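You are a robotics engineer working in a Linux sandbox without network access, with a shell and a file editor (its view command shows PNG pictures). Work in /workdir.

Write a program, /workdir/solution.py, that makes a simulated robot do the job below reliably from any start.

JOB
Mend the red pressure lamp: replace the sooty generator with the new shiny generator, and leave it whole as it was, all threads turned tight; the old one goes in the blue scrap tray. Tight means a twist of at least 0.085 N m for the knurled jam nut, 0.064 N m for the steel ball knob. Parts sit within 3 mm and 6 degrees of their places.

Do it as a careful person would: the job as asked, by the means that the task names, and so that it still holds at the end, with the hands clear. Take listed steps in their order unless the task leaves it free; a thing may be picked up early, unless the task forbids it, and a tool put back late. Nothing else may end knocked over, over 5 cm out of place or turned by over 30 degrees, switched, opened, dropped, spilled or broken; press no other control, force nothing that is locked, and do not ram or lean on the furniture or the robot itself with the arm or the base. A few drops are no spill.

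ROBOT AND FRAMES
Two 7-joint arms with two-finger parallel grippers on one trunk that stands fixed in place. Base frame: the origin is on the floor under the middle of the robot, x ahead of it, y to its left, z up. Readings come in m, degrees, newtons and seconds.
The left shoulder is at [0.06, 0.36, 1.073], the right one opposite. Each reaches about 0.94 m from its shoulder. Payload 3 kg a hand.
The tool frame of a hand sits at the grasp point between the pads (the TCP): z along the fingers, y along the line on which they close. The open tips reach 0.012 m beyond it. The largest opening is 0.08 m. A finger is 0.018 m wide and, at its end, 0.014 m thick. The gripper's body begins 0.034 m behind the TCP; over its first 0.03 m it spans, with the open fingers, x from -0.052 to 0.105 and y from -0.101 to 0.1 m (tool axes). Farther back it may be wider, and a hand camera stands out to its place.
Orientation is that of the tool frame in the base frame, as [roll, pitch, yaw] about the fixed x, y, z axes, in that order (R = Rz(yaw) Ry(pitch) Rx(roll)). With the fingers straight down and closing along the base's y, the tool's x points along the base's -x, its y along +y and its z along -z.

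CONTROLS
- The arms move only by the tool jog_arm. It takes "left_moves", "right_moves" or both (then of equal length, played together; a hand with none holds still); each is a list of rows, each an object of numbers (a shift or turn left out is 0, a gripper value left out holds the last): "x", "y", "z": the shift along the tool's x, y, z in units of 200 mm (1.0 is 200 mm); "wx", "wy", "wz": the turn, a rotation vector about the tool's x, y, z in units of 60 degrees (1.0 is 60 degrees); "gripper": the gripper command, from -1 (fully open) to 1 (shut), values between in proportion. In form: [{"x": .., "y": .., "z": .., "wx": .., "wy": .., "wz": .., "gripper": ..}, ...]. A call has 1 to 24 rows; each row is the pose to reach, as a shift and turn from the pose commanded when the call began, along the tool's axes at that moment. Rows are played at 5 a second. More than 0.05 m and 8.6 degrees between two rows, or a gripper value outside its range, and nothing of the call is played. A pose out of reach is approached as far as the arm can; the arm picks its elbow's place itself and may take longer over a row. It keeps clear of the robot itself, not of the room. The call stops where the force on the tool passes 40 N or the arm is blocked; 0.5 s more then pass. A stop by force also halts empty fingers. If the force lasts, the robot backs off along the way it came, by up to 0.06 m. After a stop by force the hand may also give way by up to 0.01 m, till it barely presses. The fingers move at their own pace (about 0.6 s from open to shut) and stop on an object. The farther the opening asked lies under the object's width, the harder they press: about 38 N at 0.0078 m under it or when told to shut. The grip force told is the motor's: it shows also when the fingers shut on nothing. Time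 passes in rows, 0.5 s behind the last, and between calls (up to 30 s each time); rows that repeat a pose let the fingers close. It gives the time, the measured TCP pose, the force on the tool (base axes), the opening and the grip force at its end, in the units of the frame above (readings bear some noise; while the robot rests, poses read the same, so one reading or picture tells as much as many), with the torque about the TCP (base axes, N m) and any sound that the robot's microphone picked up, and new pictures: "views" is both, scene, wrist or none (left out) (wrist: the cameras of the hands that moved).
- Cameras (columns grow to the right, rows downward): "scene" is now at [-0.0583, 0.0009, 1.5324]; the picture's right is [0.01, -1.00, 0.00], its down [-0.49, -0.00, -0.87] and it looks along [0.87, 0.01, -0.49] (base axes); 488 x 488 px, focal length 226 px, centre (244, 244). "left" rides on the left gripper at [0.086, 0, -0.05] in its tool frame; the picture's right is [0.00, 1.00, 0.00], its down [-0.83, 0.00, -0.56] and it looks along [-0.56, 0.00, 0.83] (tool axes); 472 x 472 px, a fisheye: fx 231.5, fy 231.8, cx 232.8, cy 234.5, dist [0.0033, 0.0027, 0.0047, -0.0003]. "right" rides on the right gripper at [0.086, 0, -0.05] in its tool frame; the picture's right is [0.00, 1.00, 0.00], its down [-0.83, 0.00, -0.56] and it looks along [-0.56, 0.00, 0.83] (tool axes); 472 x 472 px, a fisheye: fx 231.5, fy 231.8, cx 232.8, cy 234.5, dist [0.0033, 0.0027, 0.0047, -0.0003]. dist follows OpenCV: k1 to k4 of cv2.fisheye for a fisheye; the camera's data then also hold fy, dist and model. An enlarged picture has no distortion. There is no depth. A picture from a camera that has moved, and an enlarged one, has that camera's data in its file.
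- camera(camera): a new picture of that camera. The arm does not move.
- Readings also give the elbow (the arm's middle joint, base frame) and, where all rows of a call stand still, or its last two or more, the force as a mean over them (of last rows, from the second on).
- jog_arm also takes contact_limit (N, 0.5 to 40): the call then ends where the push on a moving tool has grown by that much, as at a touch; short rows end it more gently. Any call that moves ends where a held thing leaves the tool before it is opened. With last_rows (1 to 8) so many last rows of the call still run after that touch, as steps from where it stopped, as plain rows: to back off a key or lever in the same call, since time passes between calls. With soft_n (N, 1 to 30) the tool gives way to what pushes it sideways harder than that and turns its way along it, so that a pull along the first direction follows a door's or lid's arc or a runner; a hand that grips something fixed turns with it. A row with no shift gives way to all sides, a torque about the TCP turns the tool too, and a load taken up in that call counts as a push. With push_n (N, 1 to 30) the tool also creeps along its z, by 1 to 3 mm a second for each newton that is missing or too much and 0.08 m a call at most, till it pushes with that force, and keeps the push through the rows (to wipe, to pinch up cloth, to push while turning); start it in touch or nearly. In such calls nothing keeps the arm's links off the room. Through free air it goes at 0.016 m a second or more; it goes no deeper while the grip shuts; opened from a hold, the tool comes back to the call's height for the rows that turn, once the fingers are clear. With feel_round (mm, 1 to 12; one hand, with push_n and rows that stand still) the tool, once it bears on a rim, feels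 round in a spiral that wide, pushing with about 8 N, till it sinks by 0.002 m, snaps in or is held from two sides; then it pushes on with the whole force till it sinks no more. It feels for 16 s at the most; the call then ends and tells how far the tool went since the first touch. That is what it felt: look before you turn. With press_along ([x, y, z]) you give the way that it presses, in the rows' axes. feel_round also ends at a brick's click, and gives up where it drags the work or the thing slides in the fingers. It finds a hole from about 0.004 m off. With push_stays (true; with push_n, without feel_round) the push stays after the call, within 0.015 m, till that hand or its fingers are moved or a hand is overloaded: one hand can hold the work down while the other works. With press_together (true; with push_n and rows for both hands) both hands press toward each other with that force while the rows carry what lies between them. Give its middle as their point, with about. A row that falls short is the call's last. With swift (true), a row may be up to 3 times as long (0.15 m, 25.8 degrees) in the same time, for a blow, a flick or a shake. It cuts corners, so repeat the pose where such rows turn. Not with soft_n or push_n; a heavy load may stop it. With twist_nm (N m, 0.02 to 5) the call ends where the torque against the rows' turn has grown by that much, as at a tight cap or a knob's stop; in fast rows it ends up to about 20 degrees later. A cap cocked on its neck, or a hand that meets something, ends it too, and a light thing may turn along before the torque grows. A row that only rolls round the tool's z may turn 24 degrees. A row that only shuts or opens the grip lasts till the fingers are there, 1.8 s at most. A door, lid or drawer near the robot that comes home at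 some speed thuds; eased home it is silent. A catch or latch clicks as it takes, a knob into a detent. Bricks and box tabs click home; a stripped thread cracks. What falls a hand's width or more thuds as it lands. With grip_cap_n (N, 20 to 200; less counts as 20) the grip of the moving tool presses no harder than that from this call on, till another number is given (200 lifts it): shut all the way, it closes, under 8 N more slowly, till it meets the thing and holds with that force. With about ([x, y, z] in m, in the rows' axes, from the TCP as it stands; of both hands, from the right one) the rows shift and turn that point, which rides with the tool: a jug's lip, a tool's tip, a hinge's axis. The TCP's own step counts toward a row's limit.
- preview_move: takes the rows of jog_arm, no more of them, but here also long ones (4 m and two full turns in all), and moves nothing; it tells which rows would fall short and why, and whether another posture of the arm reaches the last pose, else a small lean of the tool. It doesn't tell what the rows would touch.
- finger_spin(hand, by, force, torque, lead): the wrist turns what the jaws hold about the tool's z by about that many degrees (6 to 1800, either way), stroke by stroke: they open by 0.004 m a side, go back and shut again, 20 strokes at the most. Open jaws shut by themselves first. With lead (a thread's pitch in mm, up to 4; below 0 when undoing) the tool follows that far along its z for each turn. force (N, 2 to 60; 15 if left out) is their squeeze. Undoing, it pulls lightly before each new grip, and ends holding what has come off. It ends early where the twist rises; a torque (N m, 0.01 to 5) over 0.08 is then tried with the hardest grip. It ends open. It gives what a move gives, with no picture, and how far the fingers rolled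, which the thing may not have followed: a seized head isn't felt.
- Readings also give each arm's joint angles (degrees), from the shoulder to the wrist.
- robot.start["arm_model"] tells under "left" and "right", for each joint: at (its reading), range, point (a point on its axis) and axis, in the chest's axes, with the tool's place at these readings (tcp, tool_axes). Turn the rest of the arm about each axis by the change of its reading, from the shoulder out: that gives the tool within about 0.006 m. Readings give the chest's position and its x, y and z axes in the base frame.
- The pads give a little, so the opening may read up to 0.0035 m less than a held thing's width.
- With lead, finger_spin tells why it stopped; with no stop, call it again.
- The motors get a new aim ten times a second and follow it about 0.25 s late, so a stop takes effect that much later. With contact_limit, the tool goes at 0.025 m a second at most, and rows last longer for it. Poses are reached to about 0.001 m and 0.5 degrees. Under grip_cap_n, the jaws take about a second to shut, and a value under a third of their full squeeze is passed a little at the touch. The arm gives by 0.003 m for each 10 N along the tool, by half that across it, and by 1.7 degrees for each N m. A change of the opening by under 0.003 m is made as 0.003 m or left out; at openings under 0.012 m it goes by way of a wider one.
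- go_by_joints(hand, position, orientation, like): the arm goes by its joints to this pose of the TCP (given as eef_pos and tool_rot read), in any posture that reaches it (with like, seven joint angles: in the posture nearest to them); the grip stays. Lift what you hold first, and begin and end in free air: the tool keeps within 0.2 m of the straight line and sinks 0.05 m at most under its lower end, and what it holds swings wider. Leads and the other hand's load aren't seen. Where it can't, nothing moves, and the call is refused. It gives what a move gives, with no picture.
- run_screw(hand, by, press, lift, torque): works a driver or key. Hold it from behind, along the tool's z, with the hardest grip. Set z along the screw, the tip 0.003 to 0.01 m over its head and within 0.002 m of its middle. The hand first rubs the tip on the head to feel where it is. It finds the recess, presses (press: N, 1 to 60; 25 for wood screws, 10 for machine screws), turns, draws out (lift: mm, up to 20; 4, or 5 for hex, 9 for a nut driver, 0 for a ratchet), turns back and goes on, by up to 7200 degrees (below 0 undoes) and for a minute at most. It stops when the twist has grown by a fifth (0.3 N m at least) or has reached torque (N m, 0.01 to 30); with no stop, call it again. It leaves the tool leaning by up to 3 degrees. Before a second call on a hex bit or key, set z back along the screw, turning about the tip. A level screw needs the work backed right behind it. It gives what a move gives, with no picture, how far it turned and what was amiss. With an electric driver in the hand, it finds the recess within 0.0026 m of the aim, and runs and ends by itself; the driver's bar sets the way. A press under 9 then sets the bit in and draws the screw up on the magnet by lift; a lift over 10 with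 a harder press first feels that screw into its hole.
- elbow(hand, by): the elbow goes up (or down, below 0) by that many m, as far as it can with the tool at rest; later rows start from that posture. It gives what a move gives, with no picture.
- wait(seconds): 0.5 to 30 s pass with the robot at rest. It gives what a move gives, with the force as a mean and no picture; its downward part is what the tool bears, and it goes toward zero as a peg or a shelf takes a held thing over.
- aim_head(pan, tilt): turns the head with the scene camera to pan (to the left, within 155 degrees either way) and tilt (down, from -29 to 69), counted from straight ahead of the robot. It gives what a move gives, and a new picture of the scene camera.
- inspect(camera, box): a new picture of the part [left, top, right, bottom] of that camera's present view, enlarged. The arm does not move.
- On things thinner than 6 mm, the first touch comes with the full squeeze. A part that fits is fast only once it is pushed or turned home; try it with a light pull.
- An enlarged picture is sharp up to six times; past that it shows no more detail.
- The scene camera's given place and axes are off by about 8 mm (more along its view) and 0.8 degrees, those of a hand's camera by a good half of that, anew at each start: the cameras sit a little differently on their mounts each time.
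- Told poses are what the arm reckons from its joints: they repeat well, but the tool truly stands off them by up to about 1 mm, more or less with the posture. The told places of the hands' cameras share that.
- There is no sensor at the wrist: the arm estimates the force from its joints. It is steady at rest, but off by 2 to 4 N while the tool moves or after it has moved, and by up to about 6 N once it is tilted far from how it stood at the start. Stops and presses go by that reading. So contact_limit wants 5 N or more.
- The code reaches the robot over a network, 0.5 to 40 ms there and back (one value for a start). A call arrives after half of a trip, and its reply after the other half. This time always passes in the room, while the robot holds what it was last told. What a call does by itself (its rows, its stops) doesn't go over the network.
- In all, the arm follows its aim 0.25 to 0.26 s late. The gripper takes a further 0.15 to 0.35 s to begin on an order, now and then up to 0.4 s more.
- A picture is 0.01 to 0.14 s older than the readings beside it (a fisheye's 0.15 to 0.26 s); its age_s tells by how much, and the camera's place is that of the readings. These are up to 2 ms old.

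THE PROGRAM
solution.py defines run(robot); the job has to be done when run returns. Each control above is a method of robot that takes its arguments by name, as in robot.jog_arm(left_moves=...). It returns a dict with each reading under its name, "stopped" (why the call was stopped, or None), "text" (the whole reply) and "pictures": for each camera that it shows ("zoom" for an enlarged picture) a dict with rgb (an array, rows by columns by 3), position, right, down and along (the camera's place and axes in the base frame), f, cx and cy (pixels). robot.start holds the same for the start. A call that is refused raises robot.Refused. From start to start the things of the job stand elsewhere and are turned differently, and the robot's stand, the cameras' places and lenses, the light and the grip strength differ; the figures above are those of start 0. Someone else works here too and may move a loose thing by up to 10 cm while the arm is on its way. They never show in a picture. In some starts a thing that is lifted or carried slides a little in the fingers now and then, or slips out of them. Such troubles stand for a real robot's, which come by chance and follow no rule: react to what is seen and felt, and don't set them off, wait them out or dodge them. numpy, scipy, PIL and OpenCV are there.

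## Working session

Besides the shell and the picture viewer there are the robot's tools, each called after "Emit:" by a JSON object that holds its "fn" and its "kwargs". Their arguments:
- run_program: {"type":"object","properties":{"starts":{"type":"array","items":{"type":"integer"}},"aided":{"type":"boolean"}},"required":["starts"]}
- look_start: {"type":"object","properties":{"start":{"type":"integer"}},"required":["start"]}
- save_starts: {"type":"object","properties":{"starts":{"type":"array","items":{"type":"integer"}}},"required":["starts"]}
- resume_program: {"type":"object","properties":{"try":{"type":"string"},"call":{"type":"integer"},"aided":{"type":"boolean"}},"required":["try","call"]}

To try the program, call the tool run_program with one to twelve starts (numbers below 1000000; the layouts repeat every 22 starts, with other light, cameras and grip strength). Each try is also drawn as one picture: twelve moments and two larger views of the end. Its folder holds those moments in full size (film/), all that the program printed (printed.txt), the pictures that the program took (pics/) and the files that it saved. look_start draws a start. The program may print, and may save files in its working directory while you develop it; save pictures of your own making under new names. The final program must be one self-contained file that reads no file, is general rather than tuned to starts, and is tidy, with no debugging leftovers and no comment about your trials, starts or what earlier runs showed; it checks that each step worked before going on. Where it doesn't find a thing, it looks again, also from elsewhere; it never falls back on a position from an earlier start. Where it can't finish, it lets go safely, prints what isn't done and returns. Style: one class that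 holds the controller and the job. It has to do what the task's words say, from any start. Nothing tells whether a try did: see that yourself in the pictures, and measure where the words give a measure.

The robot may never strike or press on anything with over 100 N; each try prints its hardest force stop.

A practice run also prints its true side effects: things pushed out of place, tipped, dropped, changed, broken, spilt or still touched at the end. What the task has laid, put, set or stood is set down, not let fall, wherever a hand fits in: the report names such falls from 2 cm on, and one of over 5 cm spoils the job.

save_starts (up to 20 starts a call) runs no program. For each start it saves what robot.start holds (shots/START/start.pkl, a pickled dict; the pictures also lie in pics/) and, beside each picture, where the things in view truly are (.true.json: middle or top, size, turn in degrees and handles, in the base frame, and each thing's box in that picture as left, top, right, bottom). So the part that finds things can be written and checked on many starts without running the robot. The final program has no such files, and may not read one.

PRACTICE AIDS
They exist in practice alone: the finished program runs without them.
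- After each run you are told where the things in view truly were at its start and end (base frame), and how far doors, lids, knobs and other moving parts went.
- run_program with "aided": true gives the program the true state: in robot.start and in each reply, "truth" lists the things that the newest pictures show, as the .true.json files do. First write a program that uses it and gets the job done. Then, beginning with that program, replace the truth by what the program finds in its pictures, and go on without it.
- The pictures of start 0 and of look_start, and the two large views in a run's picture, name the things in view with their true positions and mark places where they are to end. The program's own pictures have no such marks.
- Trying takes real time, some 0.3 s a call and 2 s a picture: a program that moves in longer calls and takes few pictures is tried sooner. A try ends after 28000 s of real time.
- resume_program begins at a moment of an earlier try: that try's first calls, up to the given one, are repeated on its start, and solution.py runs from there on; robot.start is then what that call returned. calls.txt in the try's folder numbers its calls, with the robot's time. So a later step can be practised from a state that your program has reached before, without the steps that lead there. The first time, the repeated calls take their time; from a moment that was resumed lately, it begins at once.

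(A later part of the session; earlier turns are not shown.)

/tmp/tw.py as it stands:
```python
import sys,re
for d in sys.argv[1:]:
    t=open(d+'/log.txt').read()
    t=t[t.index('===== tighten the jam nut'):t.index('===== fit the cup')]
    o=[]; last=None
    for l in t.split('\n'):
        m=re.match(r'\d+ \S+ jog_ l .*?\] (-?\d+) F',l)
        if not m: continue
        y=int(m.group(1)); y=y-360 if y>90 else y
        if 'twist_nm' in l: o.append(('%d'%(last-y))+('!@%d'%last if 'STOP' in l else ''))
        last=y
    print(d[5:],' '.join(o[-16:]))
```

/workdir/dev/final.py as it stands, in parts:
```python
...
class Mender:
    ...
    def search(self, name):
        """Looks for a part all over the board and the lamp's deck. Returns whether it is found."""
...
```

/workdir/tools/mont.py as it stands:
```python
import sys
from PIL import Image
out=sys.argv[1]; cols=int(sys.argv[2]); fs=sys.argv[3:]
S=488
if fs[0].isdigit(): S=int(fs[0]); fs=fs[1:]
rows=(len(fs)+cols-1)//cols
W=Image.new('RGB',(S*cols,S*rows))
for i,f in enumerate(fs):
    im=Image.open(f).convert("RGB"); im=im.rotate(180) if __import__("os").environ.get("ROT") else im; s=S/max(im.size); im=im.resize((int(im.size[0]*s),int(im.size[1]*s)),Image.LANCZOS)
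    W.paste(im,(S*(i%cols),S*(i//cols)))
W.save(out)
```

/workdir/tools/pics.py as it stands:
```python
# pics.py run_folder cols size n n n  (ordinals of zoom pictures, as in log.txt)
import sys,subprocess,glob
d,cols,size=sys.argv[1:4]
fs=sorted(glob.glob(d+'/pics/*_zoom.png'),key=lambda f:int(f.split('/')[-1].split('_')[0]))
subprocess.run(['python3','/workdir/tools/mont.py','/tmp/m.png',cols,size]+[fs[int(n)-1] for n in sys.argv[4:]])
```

Emit:
{"fn": "run_program", "kwargs": {"starts": [1,12,18,15,22,23,26,30,33,34,38,40], "aided": true}}

```text
start 1: the program ran to its end; ended at 1283 s after 631 calls; force stops 0; side effects: none; picture: runs/045_start1/film.png
truly, at the start (base frame, m): shiny generator middle [0.695, 0.075, 0.877], turned -90.0 degrees; preheater cup middle [0.728, 0.21, 0.984], turned -90.0 degrees; dusty glass globe middle [0.755, 0.21, 0.995], turned -90.0 degrees; red enamel hood middle [0.755, 0.21, 1.064], turned -90.0 degrees; knurled jam nut middle [0.728, 0.21, 0.963], turned -90.0 degrees; tarnished burner middle [0.742, 0.21, 1.024], turned -90.0 degrees; steel ball knob middle [0.755, 0.21, 1.103], turned -90.0 degrees; scrap top [0.783, 0.054, 0.836], turned 91.0 degrees
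truly, at the end (base frame, m): shiny generator middle [0.729, 0.207, 0.989], turned -95.0 degrees; preheater cup middle [0.729, 0.207, 0.984], turned -93.0 degrees; dusty glass globe middle [0.756, 0.206, 0.995], turned -86.0 degrees; red enamel hood middle [0.757, 0.206, 1.064], turned -92.0 degrees; knurled jam nut middle [0.729, 0.207, 0.963], turned 30.0 degrees; tarnished burner middle [0.743, 0.207, 1.024], turned -92.0 degrees; steel ball knob middle [0.756, 0.206, 1.103], turned -90.0 degrees; sooty generator middle [0.788, 0.049, 0.84], turned -161.0 degrees; scrap top [0.783, 0.054, 0.836], turned 91.0 degrees; red lamp fount middle [0.755, 0.206, 0.896], turned -93.0 degrees; repair board middle [0.755, 0.21, 0.833], turned -90.0 degrees; filler cap middle [0.963, 0.247, 0.968], turned -90.0 degrees; looped generator tube middle [1.03, 0.246, 1.069], turned -90.0 degrees
truly, parts that move: lantern bail turns from 0 (shut) to 160 (open) degrees: -0 at the start, -0 to -0 on the way, -0 at the end; generator jam nut turns from 0 (shut) to 1440 (open) degrees: 0 at the start, 0 to 0 on the way, 0 at the end; fuel valve wheel turns from 0 (shut) to 180 (open) degrees: 0 at the start, 0 to 0 on the way, 0 at the end; right mantle holder turns from 0 (shut) to 8 (open) degrees: -0 at the start, -0 to -0 on the way, -0 at the end; pump plunger slides from 0 (shut) to 90 (open) mm: 0 at the start, 0 to 0 on the way, 0 at the end; lighter trigger slides from 0 (shut) to 9 (open) mm: -0 at the start, -0 to -0 on the way, -0 at the end; left mantle holder turns from 0 (shut) to 8 (open) degrees: 0 at the start, 0 to 0 on the way, 0 at the end
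The lamp is mended.
calls 631 t 1282.6

start 12: the program ran to its end; ended at 1254 s after 626 calls; force stops 0; side effects: none; picture: runs/045_start12/film.png
truly, at the start (base frame, m): shiny generator middle [0.695, 0.025, 0.877], turned -90.0 degrees; preheater cup middle [0.728, 0.16, 0.984], turned -90.0 degrees; dusty glass globe middle [0.755, 0.16, 0.995], turned -90.0 degrees; red enamel hood middle [0.755, 0.16, 1.064], turned -90.0 degrees; knurled jam nut middle [0.728, 0.16, 0.963], turned -90.0 degrees; tarnished burner middle [0.742, 0.16, 1.024], turned -90.0 degrees; steel ball knob middle [0.755, 0.16, 1.103], turned -90.0 degrees; scrap top [0.693, -0.069, 0.836], turned -66.0 degrees
truly, at the end (base frame, m): shiny generator middle [0.73, 0.16, 0.989], turned -97.0 degrees; preheater cup middle [0.73, 0.159, 0.984], turned -103.0 degrees; dusty glass globe middle [0.758, 0.157, 0.995], turned -91.0 degrees; red enamel hood middle [0.758, 0.157, 1.064], turned -95.0 degrees; knurled jam nut middle [0.73, 0.16, 0.963], turned 34.0 degrees; tarnished burner middle [0.744, 0.158, 1.024], turned -98.0 degrees; steel ball knob middle [0.757, 0.156, 1.103], turned -98.0 degrees; sooty generator middle [0.692, -0.072, 0.84], turned 41.0 degrees; scrap top [0.693, -0.069, 0.836], turned -66.0 degrees; red lamp fount middle [0.756, 0.156, 0.896], turned -98.0 degrees; repair board middle [0.755, 0.16, 0.833], turned -90.0 degrees; filler cap middle [0.963, 0.197, 0.968], turned -90.0 degrees; blue scrap tray middle [0.693, -0.069, 0.843], turned -66.0 degrees; looped generator tube middle [1.03, 0.196, 1.069], turned -90.0 degrees
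truly, parts that move: fuel valve wheel turns from 0 (shut) to 180 (open) degrees: 0 at the start, 0 to 0 on the way, 0 at the end; lantern bail turns from 0 (shut) to 160 (open) degrees: -0 at the start, -0 to -0 on the way, -0 at the end; generator jam nut turns from 0 (shut) to 1440 (open) degrees: 0 at the start, 0 to 0 on the way, 0 at the end; right mantle holder turns from 0 (shut) to 8 (open) degrees: -0 at the start, -0 to -0 on the way, -0 at the end; left mantle holder turns from 0 (shut) to 8 (open) degrees: 0 at the start, 0 to 0 on the way, 0 at the end; pump plunger slides from 0 (shut) to 90 (open) mm: 0 at the start, 0 to 0 on the way, 0 at the end; lighter trigger slides from 0 (shut) to 9 (open) mm: -0 at the start, -0 to -0 on the way, -0 at the end
The lamp is mended.
calls 626 t 1253.7

start 18: the program ran to its end; ended at 1262 s after 628 calls; force stops 0; side effects: none; picture: runs/045_start18/film.png
truly, at the start (base frame, m): shiny generator middle [0.695, -0.025, 0.877], turned -90.0 degrees; preheater cup middle [0.728, 0.11, 0.984], turned -90.0 degrees; dusty glass globe middle [0.755, 0.11, 0.995], turned -90.0 degrees; red enamel hood middle [0.755, 0.11, 1.064], turned -90.0 degrees; knurled jam nut middle [0.728, 0.11, 0.963], turned -90.0 degrees; tarnished burner middle [0.742, 0.11, 1.024], turned -90.0 degrees; steel ball knob middle [0.755, 0.11, 1.103], turned -90.0 degrees; sooty generator middle [0.728, 0.11, 0.989], turned -90.0 degrees; scrap top [0.732, -0.108, 0.836], turned -174.0 degrees
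truly, at the end (base frame, m): shiny generator middle [0.73, 0.112, 0.989], turned -96.0 degrees; preheater cup middle [0.73, 0.112, 0.984], turned -103.0 degrees; dusty glass globe middle [0.757, 0.105, 0.995], turned -96.0 degrees; red enamel hood middle [0.757, 0.105, 1.064], turned -100.0 degrees; knurled jam nut middle [0.73, 0.112, 0.963], turned 28.0 degrees; tarnished burner middle [0.743, 0.109, 1.024], turned -101.0 degrees; steel ball knob middle [0.757, 0.106, 1.103], turned -88.0 degrees; sooty generator middle [0.73, -0.111, 0.84], turned -82.0 degrees; scrap top [0.732, -0.108, 0.836], turned -174.0 degrees; red lamp fount middle [0.756, 0.107, 0.896], turned -101.0 degrees; repair board middle [0.755, 0.11, 0.833], turned -90.0 degrees; filler cap middle [0.963, 0.147, 0.968], turned -90.0 degrees; blue scrap tray middle [0.732, -0.108, 0.843], turned -174.0 degrees; looped generator tube middle [1.03, 0.146, 1.069], turned -90.0 degrees
truly, parts that move: fuel valve wheel turns from 0 (shut) to 180 (open) degrees: 0 at the start, 0 to 0 on the way, 0 at the end; lantern bail turns from 0 (shut) to 160 (open) degrees: -0 at the start, -0 to -0 on the way, -0 at the end; generator jam nut turns from 0 (shut) to 1440 (open) degrees: 0 at the start, 0 to 0 on the way, 0 at the end; right mantle holder turns from 0 (shut) to 8 (open) degrees: -0 at the start, -0 to -0 on the way, -0 at the end; left mantle holder turns from 0 (shut) to 8 (open) degrees: 0 at the start, 0 to 0 on the way, 0 at the end; pump plunger slides from 0 (shut) to 90 (open) mm: 0 at the start, 0 to 0 on the way, 0 at the end; lighter trigger slides from 0 (shut) to 9 (open) mm: -0 at the start, -0 to -0 on the way, -0 at the end
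The lamp is mended.
calls 628 t 1261.6

start 15: the program ran to its end; ended at 1289 s after 628 calls; force stops 0; side effects: none; picture: runs/045_start15/film.png
truly, at the start (base frame, m): shiny generator middle [0.695, 0.025, 0.877], turned -90.0 degrees; preheater cup middle [0.728, 0.16, 0.984], turned -90.0 degrees; dusty glass globe middle [0.755, 0.16, 0.995], turned -90.0 degrees; red enamel hood middle [0.755, 0.16, 1.064], turned -90.0 degrees; knurled jam nut middle [0.728, 0.16, 0.963], turned -90.0 degrees; tarnished burner middle [0.742, 0.16, 1.024], turned -90.0 degrees; steel ball knob middle [0.755, 0.16, 1.103], turned -90.0 degrees; sooty generator middle [0.728, 0.16, 0.989], turned -90.0 degrees; scrap top [0.81, -0.045, 0.836], turned -90.0 degrees
truly, at the end (base frame, m): shiny generator middle [0.73, 0.158, 0.989], turned -93.0 degrees; preheater cup middle [0.73, 0.158, 0.984], turned -95.0 degrees; dusty glass globe middle [0.757, 0.157, 0.995], turned -88.0 degrees; red enamel hood middle [0.757, 0.157, 1.064], turned -93.0 degrees; knurled jam nut middle [0.73, 0.158, 0.963], turned 22.0 degrees; tarnished burner middle [0.743, 0.157, 1.024], turned -94.0 degrees; steel ball knob middle [0.757, 0.156, 1.103], turned -108.0 degrees; sooty generator middle [0.816, -0.039, 0.84], turned 32.0 degrees; scrap top [0.81, -0.045, 0.836], turned -90.0 degrees; red lamp fount middle [0.756, 0.156, 0.896], turned -95.0 degrees; repair board middle [0.755, 0.16, 0.833], turned -90.0 degrees; filler cap middle [0.963, 0.197, 0.968], turned -90.0 degrees; looped generator tube middle [1.03, 0.196, 1.069], turned -90.0 degrees
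truly, parts that move: fuel valve wheel turns from 0 (shut) to 180 (open) degrees: 0 at the start, 0 to 0 on the way, 0 at the end; lantern bail turns from 0 (shut) to 160 (open) degrees: -0 at the start, -0 to -0 on the way, -0 at the end; generator jam nut turns from 0 (shut) to 1440 (open) degrees: 0 at the start, 0 to 0 on the way, 0 at the end; right mantle holder turns from 0 (shut) to 8 (open) degrees: -0 at the start, -0 to -0 on the way, -0 at the end; left mantle holder turns from 0 (shut) to 8 (open) degrees: 0 at the start, 0 to 0 on the way, 0 at the end; pump plunger slides from 0 (shut) to 90 (open) mm: 0 at the start, 0 to 0 on the way, 0 at the end; lighter trigger slides from 0 (shut) to 9 (open) mm: -0 at the start, -0 to -0 on the way, -0 at the end
The lamp is mended.
calls 628 t 1289.5

start 22: the program ran to its end; ended at 1292 s after 629 calls; force stops 0; side effects: none; picture: runs/045_start22/film.png
truly, at the start (base frame, m): shiny generator middle [0.695, 0.025, 0.877], turned -90.0 degrees; preheater cup middle [0.728, 0.16, 0.984], turned -90.0 degrees; dusty glass globe middle [0.755, 0.16, 0.995], turned -90.0 degrees; red enamel hood middle [0.755, 0.16, 1.064], turned -90.0 degrees; knurled jam nut middle [0.728, 0.16, 0.963], turned -90.0 degrees; tarnished burner middle [0.742, 0.16, 1.024], turned -90.0 degrees; steel ball knob middle [0.755, 0.16, 1.103], turned -90.0 degrees; scrap top [0.81, -0.045, 0.836], turned -90.0 degrees
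truly, at the end (base frame, m): shiny generator middle [0.73, 0.161, 0.989], turned -94.0 degrees; preheater cup middle [0.73, 0.16, 0.984], turned -95.0 degrees; dusty glass globe middle [0.757, 0.158, 0.995], turned -90.0 degrees; red enamel hood middle [0.757, 0.159, 1.064], turned -113.0 degrees; knurled jam nut middle [0.73, 0.161, 0.963], turned 34.0 degrees; tarnished burner middle [0.744, 0.159, 1.024], turned -95.0 degrees; steel ball knob middle [0.757, 0.158, 1.103], turned -87.0 degrees; sooty generator middle [0.809, -0.04, 0.84], turned 17.0 degrees; scrap top [0.807, -0.045, 0.836], turned -89.0 degrees; red lamp fount middle [0.756, 0.158, 0.896], turned -95.0 degrees; repair board middle [0.755, 0.16, 0.833], turned -90.0 degrees; filler cap middle [0.963, 0.197, 0.968], turned -90.0 degrees; looped generator tube middle [1.03, 0.196, 1.069], turned -90.0 degrees
truly, parts that move: lantern bail turns from 0 (shut) to 160 (open) degrees: -0 at the start, -0 to -0 on the way, -0 at the end; fuel valve wheel turns from 0 (shut) to 180 (open) degrees: 0 at the start, 0 to 0 on the way, 0 at the end; generator jam nut turns from 0 (shut) to 1440 (open) degrees: 0 at the start, 0 to 0 on the way, 0 at the end; right mantle holder turns from 0 (shut) to 8 (open) degrees: -0 at the start, -0 to -0 on the way, -0 at the end; left mantle holder turns from 0 (shut) to 8 (open) degrees: 0 at the start, 0 to 0 on the way, 0 at the end; pump plunger slides from 0 (shut) to 90 (open) mm: 0 at the start, 0 to 0 on the way, 0 at the end; lighter trigger slides from 0 (shut) to 9 (open) mm: -0 at the start, -0 to -0 on the way, -0 at the end
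The lamp is mended.
calls 629 t 1292.3

start 23: the program ran to its end; ended at 1268 s after 620 calls; force stops 0; side effects: none; picture: runs/045_start23/film.png
truly, at the start (base frame, m): shiny generator middle [0.695, 0.075, 0.877], turned -90.0 degrees; preheater cup middle [0.728, 0.21, 0.984], turned -90.0 degrees; dusty glass globe middle [0.755, 0.21, 0.995], turned -90.0 degrees; red enamel hood middle [0.755, 0.21, 1.064], turned -90.0 degrees; knurled jam nut middle [0.728, 0.21, 0.963], turned -90.0 degrees; tarnished burner middle [0.742, 0.21, 1.024], turned -90.0 degrees; steel ball knob middle [0.755, 0.21, 1.103], turned -90.0 degrees; scrap top [0.783, 0.054, 0.836], turned 91.0 degrees
truly, at the end (base frame, m): shiny generator middle [0.728, 0.208, 0.989], turned -90.0 degrees; preheater cup middle [0.728, 0.208, 0.984], turned -95.0 degrees; dusty glass globe middle [0.755, 0.206, 0.995], turned -89.0 degrees; red enamel hood middle [0.756, 0.207, 1.064], turned -94.0 degrees; knurled jam nut middle [0.728, 0.209, 0.963], turned 32.0 degrees; tarnished burner middle [0.742, 0.208, 1.024], turned -93.0 degrees; steel ball knob middle [0.755, 0.207, 1.103], turned -88.0 degrees; sooty generator middle [0.786, 0.056, 0.84], turned -158.0 degrees; scrap top [0.783, 0.054, 0.836], turned 91.0 degrees; red lamp fount middle [0.754, 0.207, 0.896], turned -94.0 degrees; repair board middle [0.755, 0.21, 0.833], turned -90.0 degrees; filler cap middle [0.963, 0.247, 0.968], turned -90.0 degrees; looped generator tube middle [1.03, 0.246, 1.069], turned -90.0 degrees
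truly, parts that move: fuel valve wheel turns from 0 (shut) to 180 (open) degrees: 0 at the start, 0 to 0 on the way, 0 at the end; lantern bail turns from 0 (shut) to 160 (open) degrees: -0 at the start, -0 to -0 on the way, -0 at the end; generator jam nut turns from 0 (shut) to 1440 (open) degrees: 0 at the start, 0 to 0 on the way, 0 at the end; right mantle holder turns from 0 (shut) to 8 (open) degrees: -0 at the start, -0 to -0 on the way, -0 at the end; left mantle holder turns from 0 (shut) to 8 (open) degrees: 0 at the start, 0 to 0 on the way, 0 at the end; pump plunger slides from 0 (shut) to 90 (open) mm: 0 at the start, 0 to 0 on the way, 0 at the end; lighter trigger slides from 0 (shut) to 9 (open) mm: -0 at the start, -0 to -0 on the way, -0 at the end
The lamp is mended.
calls 620 t 1268.4

start 26: the program ran to its end; ended at 1289 s after 623 calls; force stops 0; side effects: none; picture: runs/045_start26/film.png
truly, at the start (base frame, m): shiny generator middle [0.595, -0.025, 0.877], turned -90.0 degrees; preheater cup middle [0.628, 0.11, 0.984], turned -90.0 degrees; dusty glass globe middle [0.655, 0.11, 0.995], turned -90.0 degrees; red enamel hood middle [0.655, 0.11, 1.064], turned -90.0 degrees; knurled jam nut middle [0.628, 0.11, 0.963], turned -90.0 degrees; tarnished burner middle [0.642, 0.11, 1.024], turned -90.0 degrees; steel ball knob middle [0.655, 0.11, 1.103], turned -90.0 degrees; scrap top [0.71, -0.095, 0.836], turned -90.0 degrees
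truly, at the end (base frame, m): shiny generator middle [0.626, 0.108, 0.989], turned -89.0 degrees; preheater cup middle [0.626, 0.108, 0.984], turned -89.0 degrees; dusty glass globe middle [0.654, 0.109, 0.995], turned -84.0 degrees; red enamel hood middle [0.654, 0.109, 1.064], turned -89.0 degrees; knurled jam nut middle [0.626, 0.108, 0.963], turned 56.0 degrees; tarnished burner middle [0.64, 0.108, 1.024], turned -89.0 degrees; steel ball knob middle [0.653, 0.109, 1.103], turned -85.0 degrees; sooty generator middle [0.711, -0.095, 0.84], turned 17.0 degrees; scrap top [0.71, -0.095, 0.836], turned -90.0 degrees; red lamp fount middle [0.653, 0.109, 0.896], turned -89.0 degrees; repair board middle [0.655, 0.11, 0.833], turned -90.0 degrees; filler cap middle [0.863, 0.147, 0.968], turned -90.0 degrees; blue scrap tray middle [0.71, -0.095, 0.843], turned -90.0 degrees; looped generator tube middle [0.93, 0.146, 1.069], turned -90.0 degrees
truly, parts that move: fuel valve wheel turns from 0 (shut) to 180 (open) degrees: 0 at the start, 0 to 0 on the way, 0 at the end; lantern bail turns from 0 (shut) to 160 (open) degrees: -0 at the start, -0 to -0 on the way, -0 at the end; generator jam nut turns from 0 (shut) to 1440 (open) degrees: 0 at the start, 0 to 0 on the way, 0 at the end; right mantle holder turns from 0 (shut) to 8 (open) degrees: -0 at the start, -0 to -0 on the way, -0 at the end; left mantle holder turns from 0 (shut) to 8 (open) degrees: 0 at the start, 0 to 0 on the way, 0 at the end; pump plunger slides from 0 (shut) to 90 (open) mm: 0 at the start, 0 to 0 on the way, 0 at the end; lighter trigger slides from 0 (shut) to 9 (open) mm: -0 at the start, -0 to -0 on the way, -0 at the end
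The lamp is mended.
calls 623 t 1288.6

start 30: the program ran to its end; ended at 1263 s after 627 calls; force stops 0; side effects: none; picture: runs/045_start30/film.png
truly, at the start (base frame, m): shiny generator middle [0.595, -0.125, 0.877], turned -90.0 degrees; preheater cup middle [0.628, 0.01, 0.984], turned -90.0 degrees; dusty glass globe middle [0.655, 0.01, 0.995], turned -90.0 degrees; red enamel hood middle [0.655, 0.01, 1.064], turned -90.0 degrees; knurled jam nut middle [0.628, 0.01, 0.963], turned -90.0 degrees; tarnished burner middle [0.642, 0.01, 1.024], turned -90.0 degrees; steel ball knob middle [0.655, 0.01, 1.103], turned -90.0 degrees; scrap top [0.639, -0.212, 0.836], turned 155.0 degrees
truly, at the end (base frame, m): shiny generator middle [0.626, 0.006, 0.989], turned -91.0 degrees; preheater cup middle [0.626, 0.006, 0.984], turned -88.0 degrees; dusty glass globe middle [0.653, 0.007, 0.995], turned -84.0 degrees; red enamel hood middle [0.654, 0.007, 1.064], turned -88.0 degrees; knurled jam nut middle [0.627, 0.006, 0.963], turned 52.0 degrees; tarnished burner middle [0.64, 0.007, 1.024], turned -87.0 degrees; steel ball knob middle [0.654, 0.007, 1.103], turned -101.0 degrees; sooty generator middle [0.639, -0.22, 0.84], turned -112.0 degrees; scrap top [0.639, -0.212, 0.836], turned 155.0 degrees; blue scrap tray middle [0.639, -0.212, 0.843], turned 155.0 degrees; red lamp fount middle [0.653, 0.007, 0.896], turned -88.0 degrees; repair board middle [0.655, 0.01, 0.833], turned -90.0 degrees; filler cap middle [0.863, 0.047, 0.968], turned -90.0 degrees; looped generator tube middle [0.93, 0.046, 1.069], turned -90.0 degrees
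truly, parts that move: fuel valve wheel turns from 0 (shut) to 180 (open) degrees: 0 at the start, 0 to 0 on the way, 0 at the end; lantern bail turns from 0 (shut) to 160 (open) degrees: -0 at the start, -0 to -0 on the way, -0 at the end; generator jam nut turns from 0 (shut) to 1440 (open) degrees: 0 at the start, 0 to 0 on the way, 0 at the end; right mantle holder turns from 0 (shut) to 8 (open) degrees: -0 at the start, -0 to -0 on the way, -0 at the end; left mantle holder turns from 0 (shut) to 8 (open) degrees: 0 at the start, 0 to 0 on the way, 0 at the end; pump plunger slides from 0 (shut) to 90 (open) mm: 0 at the start, 0 to 0 on the way, 0 at the end; lighter trigger slides from 0 (shut) to 9 (open) mm: -0 at the start, -0 to -0 on the way, -0 at the end
The lamp is mended.
calls 627 t 1262.7

start 33: the program ran to its end; ended at 406 s after 300 calls; force stops 0; side effects: none; picture: runs/045_start33/film.png
truly, at the start (base frame, m): shiny generator middle [0.695, 0.025, 0.877], turned -90.0 degrees; preheater cup middle [0.728, 0.16, 0.984], turned -90.0 degrees; dusty glass globe middle [0.755, 0.16, 0.995], turned -90.0 degrees; red enamel hood middle [0.755, 0.16, 1.064], turned -90.0 degrees; knurled jam nut middle [0.728, 0.16, 0.963], turned -90.0 degrees; tarnished burner middle [0.742, 0.16, 1.024], turned -90.0 degrees; steel ball knob middle [0.755, 0.16, 1.103], turned -90.0 degrees; scrap top [0.706, -0.051, 0.836], turned 7.0 degrees
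truly, at the end (base frame, m): shiny generator middle [0.695, 0.025, 0.877], turned -90.0 degrees; preheater cup middle [0.728, 0.16, 0.984], turned -90.0 degrees; dusty glass globe middle [0.741, 0.16, 1.002], turned -80.0 degrees; red enamel hood middle [0.707, 0.379, 0.858], turned -115.0 degrees; knurled jam nut middle [0.728, 0.16, 0.963], turned -90.0 degrees; tarnished burner middle [0.742, 0.16, 1.024], turned -90.0 degrees; steel ball knob middle [0.667, 0.264, 0.843], turned -172.0 degrees; scrap top [0.706, -0.051, 0.836], turned 7.0 degrees; red lamp fount middle [0.754, 0.16, 0.896], turned -90.0 degrees; repair board middle [0.755, 0.16, 0.833], turned -90.0 degrees; filler cap middle [0.963, 0.197, 0.968], turned -90.0 degrees; looped generator tube middle [1.03, 0.196, 1.069], turned -90.0 degrees; blue scrap tray middle [0.706, -0.051, 0.843], turned 7.0 degrees
truly, parts that move: fuel valve wheel turns from 0 (shut) to 180 (open) degrees: 0 at the start, 0 to 0 on the way, 0 at the end; lantern bail turns from 0 (shut) to 160 (open) degrees: -0 at the start, -0 to -0 on the way, -0 at the end; generator jam nut turns from 0 (shut) to 1440 (open) degrees: 0 at the start, 0 to 0 on the way, 0 at the end; right mantle holder turns from 0 (shut) to 8 (open) degrees: -0 at the start, -0 to -0 on the way, -0 at the end; left mantle holder turns from 0 (shut) to 8 (open) degrees: 0 at the start, 0 to 0 on the way, 0 at the end
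   (call 99)
Trying to take off the globe: the globe slipped out of the fingers
   (call 167)
Trying to take off the globe: the globe is nowhere to be seen
   (call 232)
Trying to take off the globe: the globe is nowhere to be seen
   (call 297)
Trying to take off the globe: the globe is nowhere to be seen
Not done: take off the globe, pull the burner, take off the cup, unscrew the jam nut, scrap the sooty generator, fit the new generator, tighten the jam nut, fit the cup, fit the burner, fit the globe, fit the hood, tighten the knob
calls 300 t 406.4

start 34: the program ran to its end; ended at 1284 s after 628 calls; force stops 0; side effects: none; picture: runs/045_start34/film.png
truly, at the start (base frame, m): shiny generator middle [0.695, 0.025, 0.877], turned -90.0 degrees; preheater cup middle [0.728, 0.16, 0.984], turned -90.0 degrees; dusty glass globe middle [0.755, 0.16, 0.995], turned -90.0 degrees; red enamel hood middle [0.755, 0.16, 1.064], turned -90.0 degrees; knurled jam nut middle [0.728, 0.16, 0.963], turned -90.0 degrees; tarnished burner middle [0.742, 0.16, 1.024], turned -90.0 degrees; steel ball knob middle [0.755, 0.16, 1.103], turned -90.0 degrees; scrap top [0.693, -0.069, 0.836], turned -66.0 degrees
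truly, at the end (base frame, m): shiny generator middle [0.728, 0.158, 0.989], turned -92.0 degrees; preheater cup middle [0.727, 0.158, 0.984], turned -92.0 degrees; dusty glass globe middle [0.755, 0.158, 0.995], turned -87.0 degrees; red enamel hood middle [0.756, 0.158, 1.064], turned -91.0 degrees; knurled jam nut middle [0.728, 0.158, 0.963], turned 21.0 degrees; tarnished burner middle [0.742, 0.157, 1.024], turned -91.0 degrees; steel ball knob middle [0.755, 0.157, 1.103], turned -104.0 degrees; sooty generator middle [0.696, -0.075, 0.84], turned 40.0 degrees; scrap top [0.693, -0.069, 0.836], turned -66.0 degrees; red lamp fount middle [0.754, 0.157, 0.896], turned -92.0 degrees; repair board middle [0.755, 0.16, 0.833], turned -90.0 degrees; filler cap middle [0.963, 0.197, 0.968], turned -90.0 degrees; blue scrap tray middle [0.693, -0.069, 0.843], turned -66.0 degrees; looped generator tube middle [1.03, 0.196, 1.069], turned -90.0 degrees
truly, parts that move: lantern bail turns from 0 (shut) to 160 (open) degrees: -0 at the start, -0 to -0 on the way, -0 at the end; generator jam nut turns from 0 (shut) to 1440 (open) degrees: 0 at the start, 0 to 0 on the way, 0 at the end; fuel valve wheel turns from 0 (shut) to 180 (open) degrees: 0 at the start, 0 to 0 on the way, 0 at the end; right mantle holder turns from 0 (shut) to 8 (open) degrees: -0 at the start, -0 to -0 on the way, -0 at the end; left mantle holder turns from 0 (shut) to 8 (open) degrees: 0 at the start, 0 to 0 on the way, 0 at the end; pump plunger slides from 0 (shut) to 90 (open) mm: 0 at the start, 0 to 0 on the way, 0 at the end; lighter trigger slides from 0 (shut) to 9 (open) mm: -0 at the start, -0 to -0 on the way, -0 at the end
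The lamp is mended.
calls 628 t 1284.4

start 38: the program ran to its end; ended at 1296 s after 627 calls; force stops 0; side effects: none; picture: runs/045_start38/film.png
truly, at the start (base frame, m): shiny generator middle [0.695, -0.075, 0.877], turned -90.0 degrees; preheater cup middle [0.728, 0.06, 0.984], turned -90.0 degrees; dusty glass globe middle [0.755, 0.06, 0.995], turned -90.0 degrees; red enamel hood middle [0.755, 0.06, 1.064], turned -90.0 degrees; knurled jam nut middle [0.728, 0.06, 0.963], turned -90.0 degrees; tarnished burner middle [0.742, 0.06, 1.024], turned -90.0 degrees; steel ball knob middle [0.755, 0.06, 1.103], turned -90.0 degrees; sooty generator middle [0.728, 0.06, 0.989], turned -90.0 degrees; scrap top [0.81, -0.145, 0.836], turned -90.0 degrees
truly, at the end (base frame, m): shiny generator middle [0.728, 0.061, 0.989], turned -97.0 degrees; preheater cup middle [0.728, 0.061, 0.984], turned -98.0 degrees; dusty glass globe middle [0.755, 0.057, 0.995], turned -94.0 degrees; red enamel hood middle [0.755, 0.056, 1.064], turned -98.0 degrees; knurled jam nut middle [0.728, 0.061, 0.963], turned 49.0 degrees; tarnished burner middle [0.742, 0.059, 1.024], turned -98.0 degrees; steel ball knob middle [0.755, 0.057, 1.103], turned -92.0 degrees; sooty generator middle [0.812, -0.137, 0.84], turned 17.0 degrees; scrap top [0.81, -0.145, 0.836], turned -90.0 degrees; red lamp fount middle [0.754, 0.057, 0.896], turned -99.0 degrees; repair board middle [0.755, 0.06, 0.833], turned -90.0 degrees; filler cap middle [0.963, 0.097, 0.968], turned -90.0 degrees; looped generator tube middle [1.03, 0.096, 1.069], turned -90.0 degrees
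truly, parts that move: lantern bail turns from 0 (shut) to 160 (open) degrees: -0 at the start, -0 to -0 on the way, -0 at the end; fuel valve wheel turns from 0 (shut) to 180 (open) degrees: 0 at the start, 0 to 0 on the way, 0 at the end; generator jam nut turns from 0 (shut) to 1440 (open) degrees: 0 at the start, 0 to 0 on the way, 0 at the end; right mantle holder turns from 0 (shut) to 8 (open) degrees: -0 at the start, -0 to -0 on the way, -0 at the end; left mantle holder turns from 0 (shut) to 8 (open) degrees: 0 at the start, 0 to 0 on the way, 0 at the end; pump plunger slides from 0 (shut) to 90 (open) mm: 0 at the start, 0 to 0 on the way, 0 at the end; lighter trigger slides from 0 (shut) to 9 (open) mm: -0 at the start, -0 to -0 on the way, -0 at the end
The lamp is mended.
calls 627 t 1296.2

start 40: the program ran to its end; ended at 1269 s after 629 calls; force stops 0; side effects: none; picture: runs/045_start40/film.png
truly, at the start (base frame, m): shiny generator middle [0.695, -0.025, 0.877], turned -90.0 degrees; preheater cup middle [0.728, 0.11, 0.984], turned -90.0 degrees; dusty glass globe middle [0.755, 0.11, 0.995], turned -90.0 degrees; red enamel hood middle [0.755, 0.11, 1.064], turned -90.0 degrees; knurled jam nut middle [0.728, 0.11, 0.963], turned -90.0 degrees; tarnished burner middle [0.742, 0.11, 1.024], turned -90.0 degrees; steel ball knob middle [0.755, 0.11, 1.103], turned -90.0 degrees; scrap top [0.732, -0.108, 0.836], turned -174.0 degrees
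truly, at the end (base frame, m): shiny generator middle [0.729, 0.109, 0.989], turned -97.0 degrees; preheater cup middle [0.729, 0.11, 0.984], turned -96.0 degrees; dusty glass globe middle [0.754, 0.106, 0.995], turned -91.0 degrees; red enamel hood middle [0.754, 0.105, 1.064], turned -96.0 degrees; knurled jam nut middle [0.728, 0.109, 0.963], turned 59.0 degrees; tarnished burner middle [0.742, 0.107, 1.024], turned -96.0 degrees; steel ball knob middle [0.755, 0.106, 1.103], turned -99.0 degrees; sooty generator middle [0.732, -0.11, 0.84], turned -83.0 degrees; scrap top [0.733, -0.108, 0.836], turned -174.0 degrees; red lamp fount middle [0.755, 0.106, 0.896], turned -96.0 degrees; repair board middle [0.755, 0.11, 0.833], turned -90.0 degrees; filler cap middle [0.963, 0.147, 0.968], turned -90.0 degrees; blue scrap tray middle [0.733, -0.108, 0.843], turned -174.0 degrees; looped generator tube middle [1.03, 0.146, 1.069], turned -90.0 degrees
truly, parts that move: lantern bail turns from 0 (shut) to 160 (open) degrees: -0 at the start, -0 to -0 on the way, -0 at the end; generator jam nut turns from 0 (shut) to 1440 (open) degrees: 0 at the start, 0 to 0 on the way, 0 at the end; fuel valve wheel turns from 0 (shut) to 180 (open) degrees: 0 at the start, 0 to 0 on the way, 0 at the end; right mantle holder turns from 0 (shut) to 8 (open) degrees: -0 at the start, -0 to -0 on the way, -0 at the end; left mantle holder turns from 0 (shut) to 8 (open) degrees: 0 at the start, 0 to 0 on the way, 0 at the end; pump plunger slides from 0 (shut) to 90 (open) mm: 0 at the start, 0 to 0 on the way, 0 at the end; lighter trigger slides from 0 (shut) to 9 (open) mm: -0 at the start, -0 to -0 on the way, -0 at the end
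The lamp is mended.
calls 629 t 1269.0
```

```bash
cd /workdir; for s in 1 12 18 15 22 23 26 30 34 38 40; do python3 /tmp/tw.py runs/045_start$s; done; awk '/===== take off the globe/,0' runs/045_start33/log.txt | head -24 | sed 's/ q \[.*\] / /' | cut -c1-190; grep -h "twist at\|fing" runs/045_start1/log.txt | sed 's/ q \[.*\] / /' | cut -c1-250
```

```text
045_start1 24 23 25 24 24 24 24 24 24 24 9!@-104 1!@-113 12 1!@-126 3!@-127 0!@-130
045_start12 24 24 24 24 24 24 24 24 24 24 24 24 5!@-108 7!@-113 0!@-120
045_start18 24 24 24 24 23 25 24 24 10!@-159 12 23 25 23 7!@-111 2!@-118 2!@-120
045_start15 24 24 24 24 16!@-132 12 24 24 24 24 24 24 24 9!@-108 6!@-117 5!@-123
045_start22 24 24 24 24 23 25 24 24 23 24 25 23 25 0!@-132 2!@-132 3!@-134
045_start23 24 24 24 25 24 24 23 25 24 23 24 23!@-151 5!@-174 4!@-179
045_start26 12!@-162 11 24 24 24!@-163 12 24 24 25 24 21!@-139 7!@-160 11 17!@-178 1!@-195 0!@-196
045_start30 23!@-123 12 24 24 24 24 24 24 24 24 24 24 24 5!@-123 1!@-128 1!@-129
045_start34 24 24 24 23 25 24 24 24 24 25 24 23!@-156 12 1!@-108 2!@-109 0!@-111
045_start38 24 24 24 24 24 24 24 24 24 24 24 24 10!@-115 3!@-125 1!@-128
045_start40 24 19!@-111 12 24 24 19!@-112 13 23 24 24 24 11!@-159 11 1!@-111 2!@-112 0!@-114
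===== take off the globe call 87 cpu 11
88 305.4 jog_ l 1  [0.1, 0.0, 310.7] 0 F [1, -1, 1] op 80.0 0 
89 309.9 jog_ l 19  [-30.6, 36.3, 312.1] -140 F [2, 0, -2] op 12.0 0 
90 310.8 jog_ l 2  [-31.0, 36.4, 270.6] -140 F [0, 0, -1] op 12.0 0 
   see 92 pic 22 globe  [-0.1, 0.3, 113.0] sup 0.84  moved [-0.1, 0.3, 0.0]  err [-0.3, -0.5, 0.0] true yaw 0.0 tilt 0
93 312.6 jog_ l 1  [-30.9, 36.6, 252.6] -140 F [0, 0, 0] op 12.0 0 
94 314.8 jog_ l 2 {'contact_limit': 7} [-30.6, 36.1, 211.3] -140 F [1, 0, 0] op 12.0 0 
95 315.6 jog_ l 1  [-31.7, 36.9, 211.2] -140 F [0, 0, -1] op 12.0 0 
96 316.7 jog_ l 1 {'grip_cap_n': 30} [-31.2, 36.8, 211.5] -140 F [0, 1, 1] op 4.2 28 
97 318.6 jog_ l 7 {'contact_limit': 12} [-30.7, 36.9, 241.2] -139 F [0, 1, -5] op 4.2 28 
98 319.7 jog_ l 10  [-31.0, 36.6, 291.2] -140 F [0, 0, -2] op 0.0 22 STOP stopped in row 4 (left hand): the held thing left the tool; the commanded pose is now the measured one
   !! 98 stopped in row 4 (left hand): the held thing left the tool; the commanded pose is now the measured one
TROUBLE RuntimeError('the globe slipped out of the fingers')
100 322.8 jog_ l 1 {'grip_cap_n': 200} [-31.0, 36.5, 291.2] -140 F [0, 0, -2] op 11.0 0 
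   see 102 pic 23 globe  [-8.7, -0.2, 113.0] sup 0.49  moved [-8.7, -0.2, 0.0]  err [5.2, -1.0, -2.0] true yaw 10.0 tilt 5
103 324.7 jog_ l 1  [-30.7, 36.4, 320.4] -140 F [0, 1, -2] op 11.0 0 
104 325.8 jog_ l 3  [-90.3, -30.1, 321.7] -150 F [1, 1, 0] op 11.0 0 
105 326.5 jog_ l 1  [-89.7, -29.6, 320.6] -150 F [1, 0, 0] op 11.0 0 
   see 107 pic 24 globe  [-8.0, 0.2, 113.0] sup 0.47  moved [-8.0, 0.2, 0.0]  err [5.9, -0.5, -2.0] true yaw 10.0 tilt 5
   see 108 pic 25 globe  [-84.0, -90.1, 0.0] sup 0.25  moved [-84.1, 129.9, 0.0]  err [-70.2, -90.8, -115.0] true yaw 10.0 tilt 5
   see 109 pic 26 globe  [-83.5, -91.0, 0.0] sup 0.12  moved [0.6, -0.9, 0.0]  err [-69.6, -91.7, -115.0] true yaw 10.0 tilt 5
   see 110 pic 27 globe  [-44.2, -163.3, 0.0] sup 0.12  moved [-8.1, 3.0, 0.0]  err [-30.3, -164.0, -115.0] true yaw 10.0 tilt 5
   see 111 pic 28 globe  [-49.9, -165.8, 0.0] sup 0.14  moved [-4.5, 0.9, 0.0]  err [-36.0, -166.6, -115.0] true yaw 10.0 tilt 5
   see 112 pic 29 globe  [59.7, 57.3, 0.0] sup 0.25  moved [59.7, 57.3, 0.0]  err [73.6, 56.6, -115.0] true yaw 10.0 tilt 5
39 113.9 fing l 0 {'by': -1080, 'lead': -1.0} [0.0, 0.4, 278.0] 90 F [-2, 2, -1] op 38.6 0 
40 189.9 fing l 0 {'by': -1080, 'lead': -1.0} [-0.2, 0.2, 280.6] 90 F [-2, 2, -1] op 38.6 0 
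41 236.8 fing l 0 {'by': -1080, 'lead': -1.0} [-0.5, -0.2, 286.4] 90 F [-1, 1, -2] op 24.4 19 STOP it has come off its thread and is still held
623 1188.8 fing l 0 {'by': 1080, 'lead': 1.0, 'torque': 0.1} [1.3, -3.5, 277.8] 179 F [-1, 0, -1] op 38.4 0 
624 1251.3 fing l 0 {'by': 1080, 'lead': 1.0, 'torque': 0.1} [0.9, -3.7, 275.5] 149 F [-1, 0, 0] op 38.4 0 
625 1276.6 fing l 0 {'by': 1080, 'lead': 1.0, 'torque': 0.1} [0.7, -3.7, 275.0] -121 F [-1, 0, -1] op 38.1 0 STOP the twist at the wrist rose to the torque asked for
```

```bash
cd /workdir && python3 tools/pics.py runs/045_start33 3 330 22 23 24 25 29 30; ls runs/045_start33/film
```

```text
00_0s.png
01_17s.png
02_28s.png
03_35s.png
04_50s.png
05_199s.png
06_252s.png
07_289s.png
08_322s.png
09_339s.png
10_375s.png
11_406s.png
```

View /tmp/m.png

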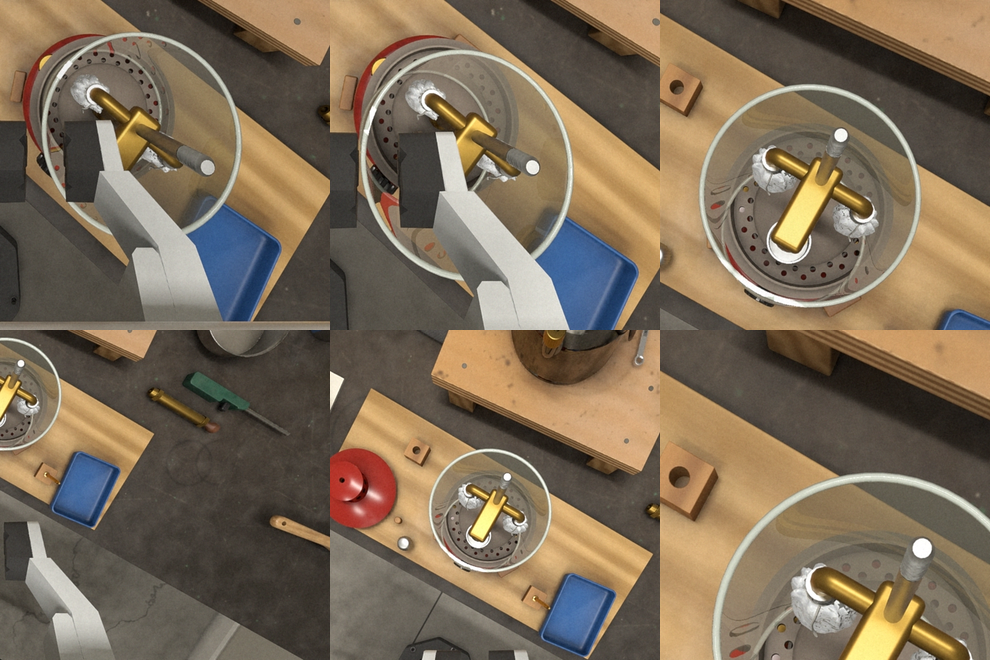

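```bash
cd /workdir && cat > /tmp/sl.py <<'E'
import sys,re,glob
for d in sys.argv[1:]:
    L=open(d+'/log.txt').read().split('\n')
    H=[l for l in L if ' held [' in l and 'see' in l]
    o=[]
    for a,b,c in zip(H[::3],H[1::3],H[2::3]):
        f=lambda l:(float(re.search(r'sup (\S+)',l).group(1)),eval(re.search(r'moved (\[.*?\])',l).group(1)),l.split('tilt ')[-1] if 'tilt' in l else '')
        (sa,ma,t),(sb,mb,_),(sc,mc,_)=f(a),f(b),f(c)
        n=re.search(r'see (\d+) pic (\d+) (.*?) held',a); name=n.group(3)
        dbt={'hood':.05,'globe':.04,'burner':.16,'new generator':.035}.get(name,1)
        w='tip' if sc>max(sa,sb)+dbt else 'slid' if sb>sa+.06 else ''
        l={'tip':c,'slid':b,'':a}[w]; e=re.search(r'err (\[.*?\])',l)
        if w or (t and float(t)>1): o.append(f"{n.group(1)} {name} {w} {sa} {sb} {sc} dz {ma[2]} {round(mb[2]-7,1)} {round(mc[2]-5,1)} tilt {t} err {e and e.group(1)}")
    print(d,len(H)//3,len(o)); 
    for x in o[:7]: print('    ',x)
E
python3 /tmp/sl.py runs/045_start*
```

```text
runs/045_start1 26 3
     104 globe tip 0.87 0.87 0.92 dz 0.1 0.2 0.1 tilt 1 err [-0.8, 0.5, 1.2]
     588 hood tip 0.79 0.78 0.87 dz 0.2 0.4 -1.6 tilt 0 err [-0.3, -0.2, -1.4]
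     592 hood tip 0.8 0.8 0.86 dz 0.1 0.1 1.8 tilt 2 err [0.3, -0.6, 2.7]
runs/045_start12 26 2
     535 burner slid 0.34 0.53 0.63 dz -0.0 -0.2 -1.4 tilt 0 err [-0.1, -0.3, -0.5]
     583 hood slid 0.67 0.84 0.83 dz -0.0 -2.5 -2.6 tilt 0 err [-0.7, -1.5, -1.7]
runs/045_start15 26 2
     585 hood slid 0.7 0.8 0.82 dz 0.0 -2.4 -1.4 tilt 1 err [1.1, 0.3, -0.5]
     589 hood slid 0.64 0.84 0.84 dz 0.4 2.4 2.4 tilt 0 err [0.6, -0.2, 1.4]
runs/045_start18 26 2
     100 globe tip 0.79 0.78 0.87 dz 0.0 -0.4 0.5 tilt 1 err [0.1, 0.1, 1.0]
     357 nut slid 0.29 0.87 0.89 dz 0.0 -19.0 -17.9 tilt 1 err [0.3, -0.4, -0.6]
runs/045_start22 26 4
     47 knob slid 0.28 0.49 0.49 dz -0.5 -1.9 -1.9 tilt 0 err [0.2, 0.2, 0.5]
     75 hood slid 0.51 0.8 0.82 dz -0.3 -2.3 -2.3 tilt 1 err [-0.4, 0.4, 1.6]
     100 globe tip 0.81 0.81 0.88 dz 0.3 -0.2 0.8 tilt 0 err [-0.6, 0.8, 0.9]
     134 burner slid 0.45 0.62 0.59 dz 0.2 -0.9 1.9 tilt 0 err [1.1, 0.1, -1.4]
runs/045_start23 26 1
     529 burner slid 0.46 0.53 0.65 dz 0.1 -0.3 -3.9 tilt 1 err [-0.6, 0.8, -0.8]
runs/045_start26 26 5
     47 knob slid 0.43 0.5 0.52 dz 0.5 1.0 0.8 tilt 1 err [-0.7, -0.9, 0.3]
     104 globe tip 0.82 0.82 0.89 dz 0.2 0.3 0.4 tilt 1 err [-1.8, -1.6, 0.9]
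     134 burner slid 0.45 0.54 0.68 dz 0.2 2.2 -1.8 tilt 0 err [0.7, -1.5, 1.5]
     335 new generator tip 0.45 0.46 0.65 dz -0.1 -0.3 -4.3 tilt 4 err [0.4, 2.3, -0.0]
     580 hood slid 0.67 0.83 0.82 dz 0.1 -2.2 -2.2 tilt 1 err [-0.6, -0.8, -1.2]
runs/045_start30 26 1
     584 hood slid 0.68 0.86 0.86 dz 0.1 -2.3 -2.3 tilt 1 err [-0.4, 0.2, -1.0]
runs/045_start33 4 0
runs/045_start34 26 3
     585 hood slid 0.75 0.85 0.85 dz 0.1 -2.3 -2.4 tilt 0 err [-0.7, -0.3, -1.4]
     589 hood slid 0.73 0.82 0.82 dz 0.1 2.4 2.4 tilt 0 err [-0.8, -0.6, 0.5]
     615 knob slid 0.18 0.63 0.64 dz -0.3 -5.5 -5.5 tilt 0 err [-0.7, -0.2, -0.3]
runs/045_start38 26 6
     47 knob slid 0.26 0.47 0.48 dz -0.8 -2.3 -2.3 tilt 2 err [0.8, 0.6, 0.1]
     71 hood  0.81 0.81 0.81 dz 0.1 0.2 -0.6 tilt 5 err [1.7, 0.2, 6.6]
     104 globe tip 0.85 0.85 0.9 dz 0.2 0.3 0.1 tilt 1 err [-0.8, 1.1, 0.3]
     134 burner slid 0.57 0.63 0.6 dz -0.2 -0.9 -0.8 tilt 0 err [0.9, 1.1, -1.4]
     357 nut  0.72 0.73 0.73 dz 0.1 0.3 0.2 tilt 2 err [0.4, 0.8, -0.4]
     506 cup  0.92 0.91 0.91 dz 0.4 0.7 0.6 tilt 3 err [0.9, 0.3, -0.1]
runs/045_start40 26 4
     47 knob slid 0.38 0.53 0.53 dz -0.6 -2.0 -2.0 tilt 1 err [-0.0, 0.8, 0.4]
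     104 globe tip 0.84 0.84 0.9 dz -0.1 0.5 -0.1 tilt 1 err [-0.9, -0.2, 1.0]
     586 hood tip 0.75 0.75 0.85 dz 0.1 0.1 -1.7 tilt 0 err [-0.7, 1.1, -0.9]
     590 hood  0.85 0.85 0.86 dz 0.1 0.2 1.7 tilt 2 err [0.2, 0.3, 1.2]
```

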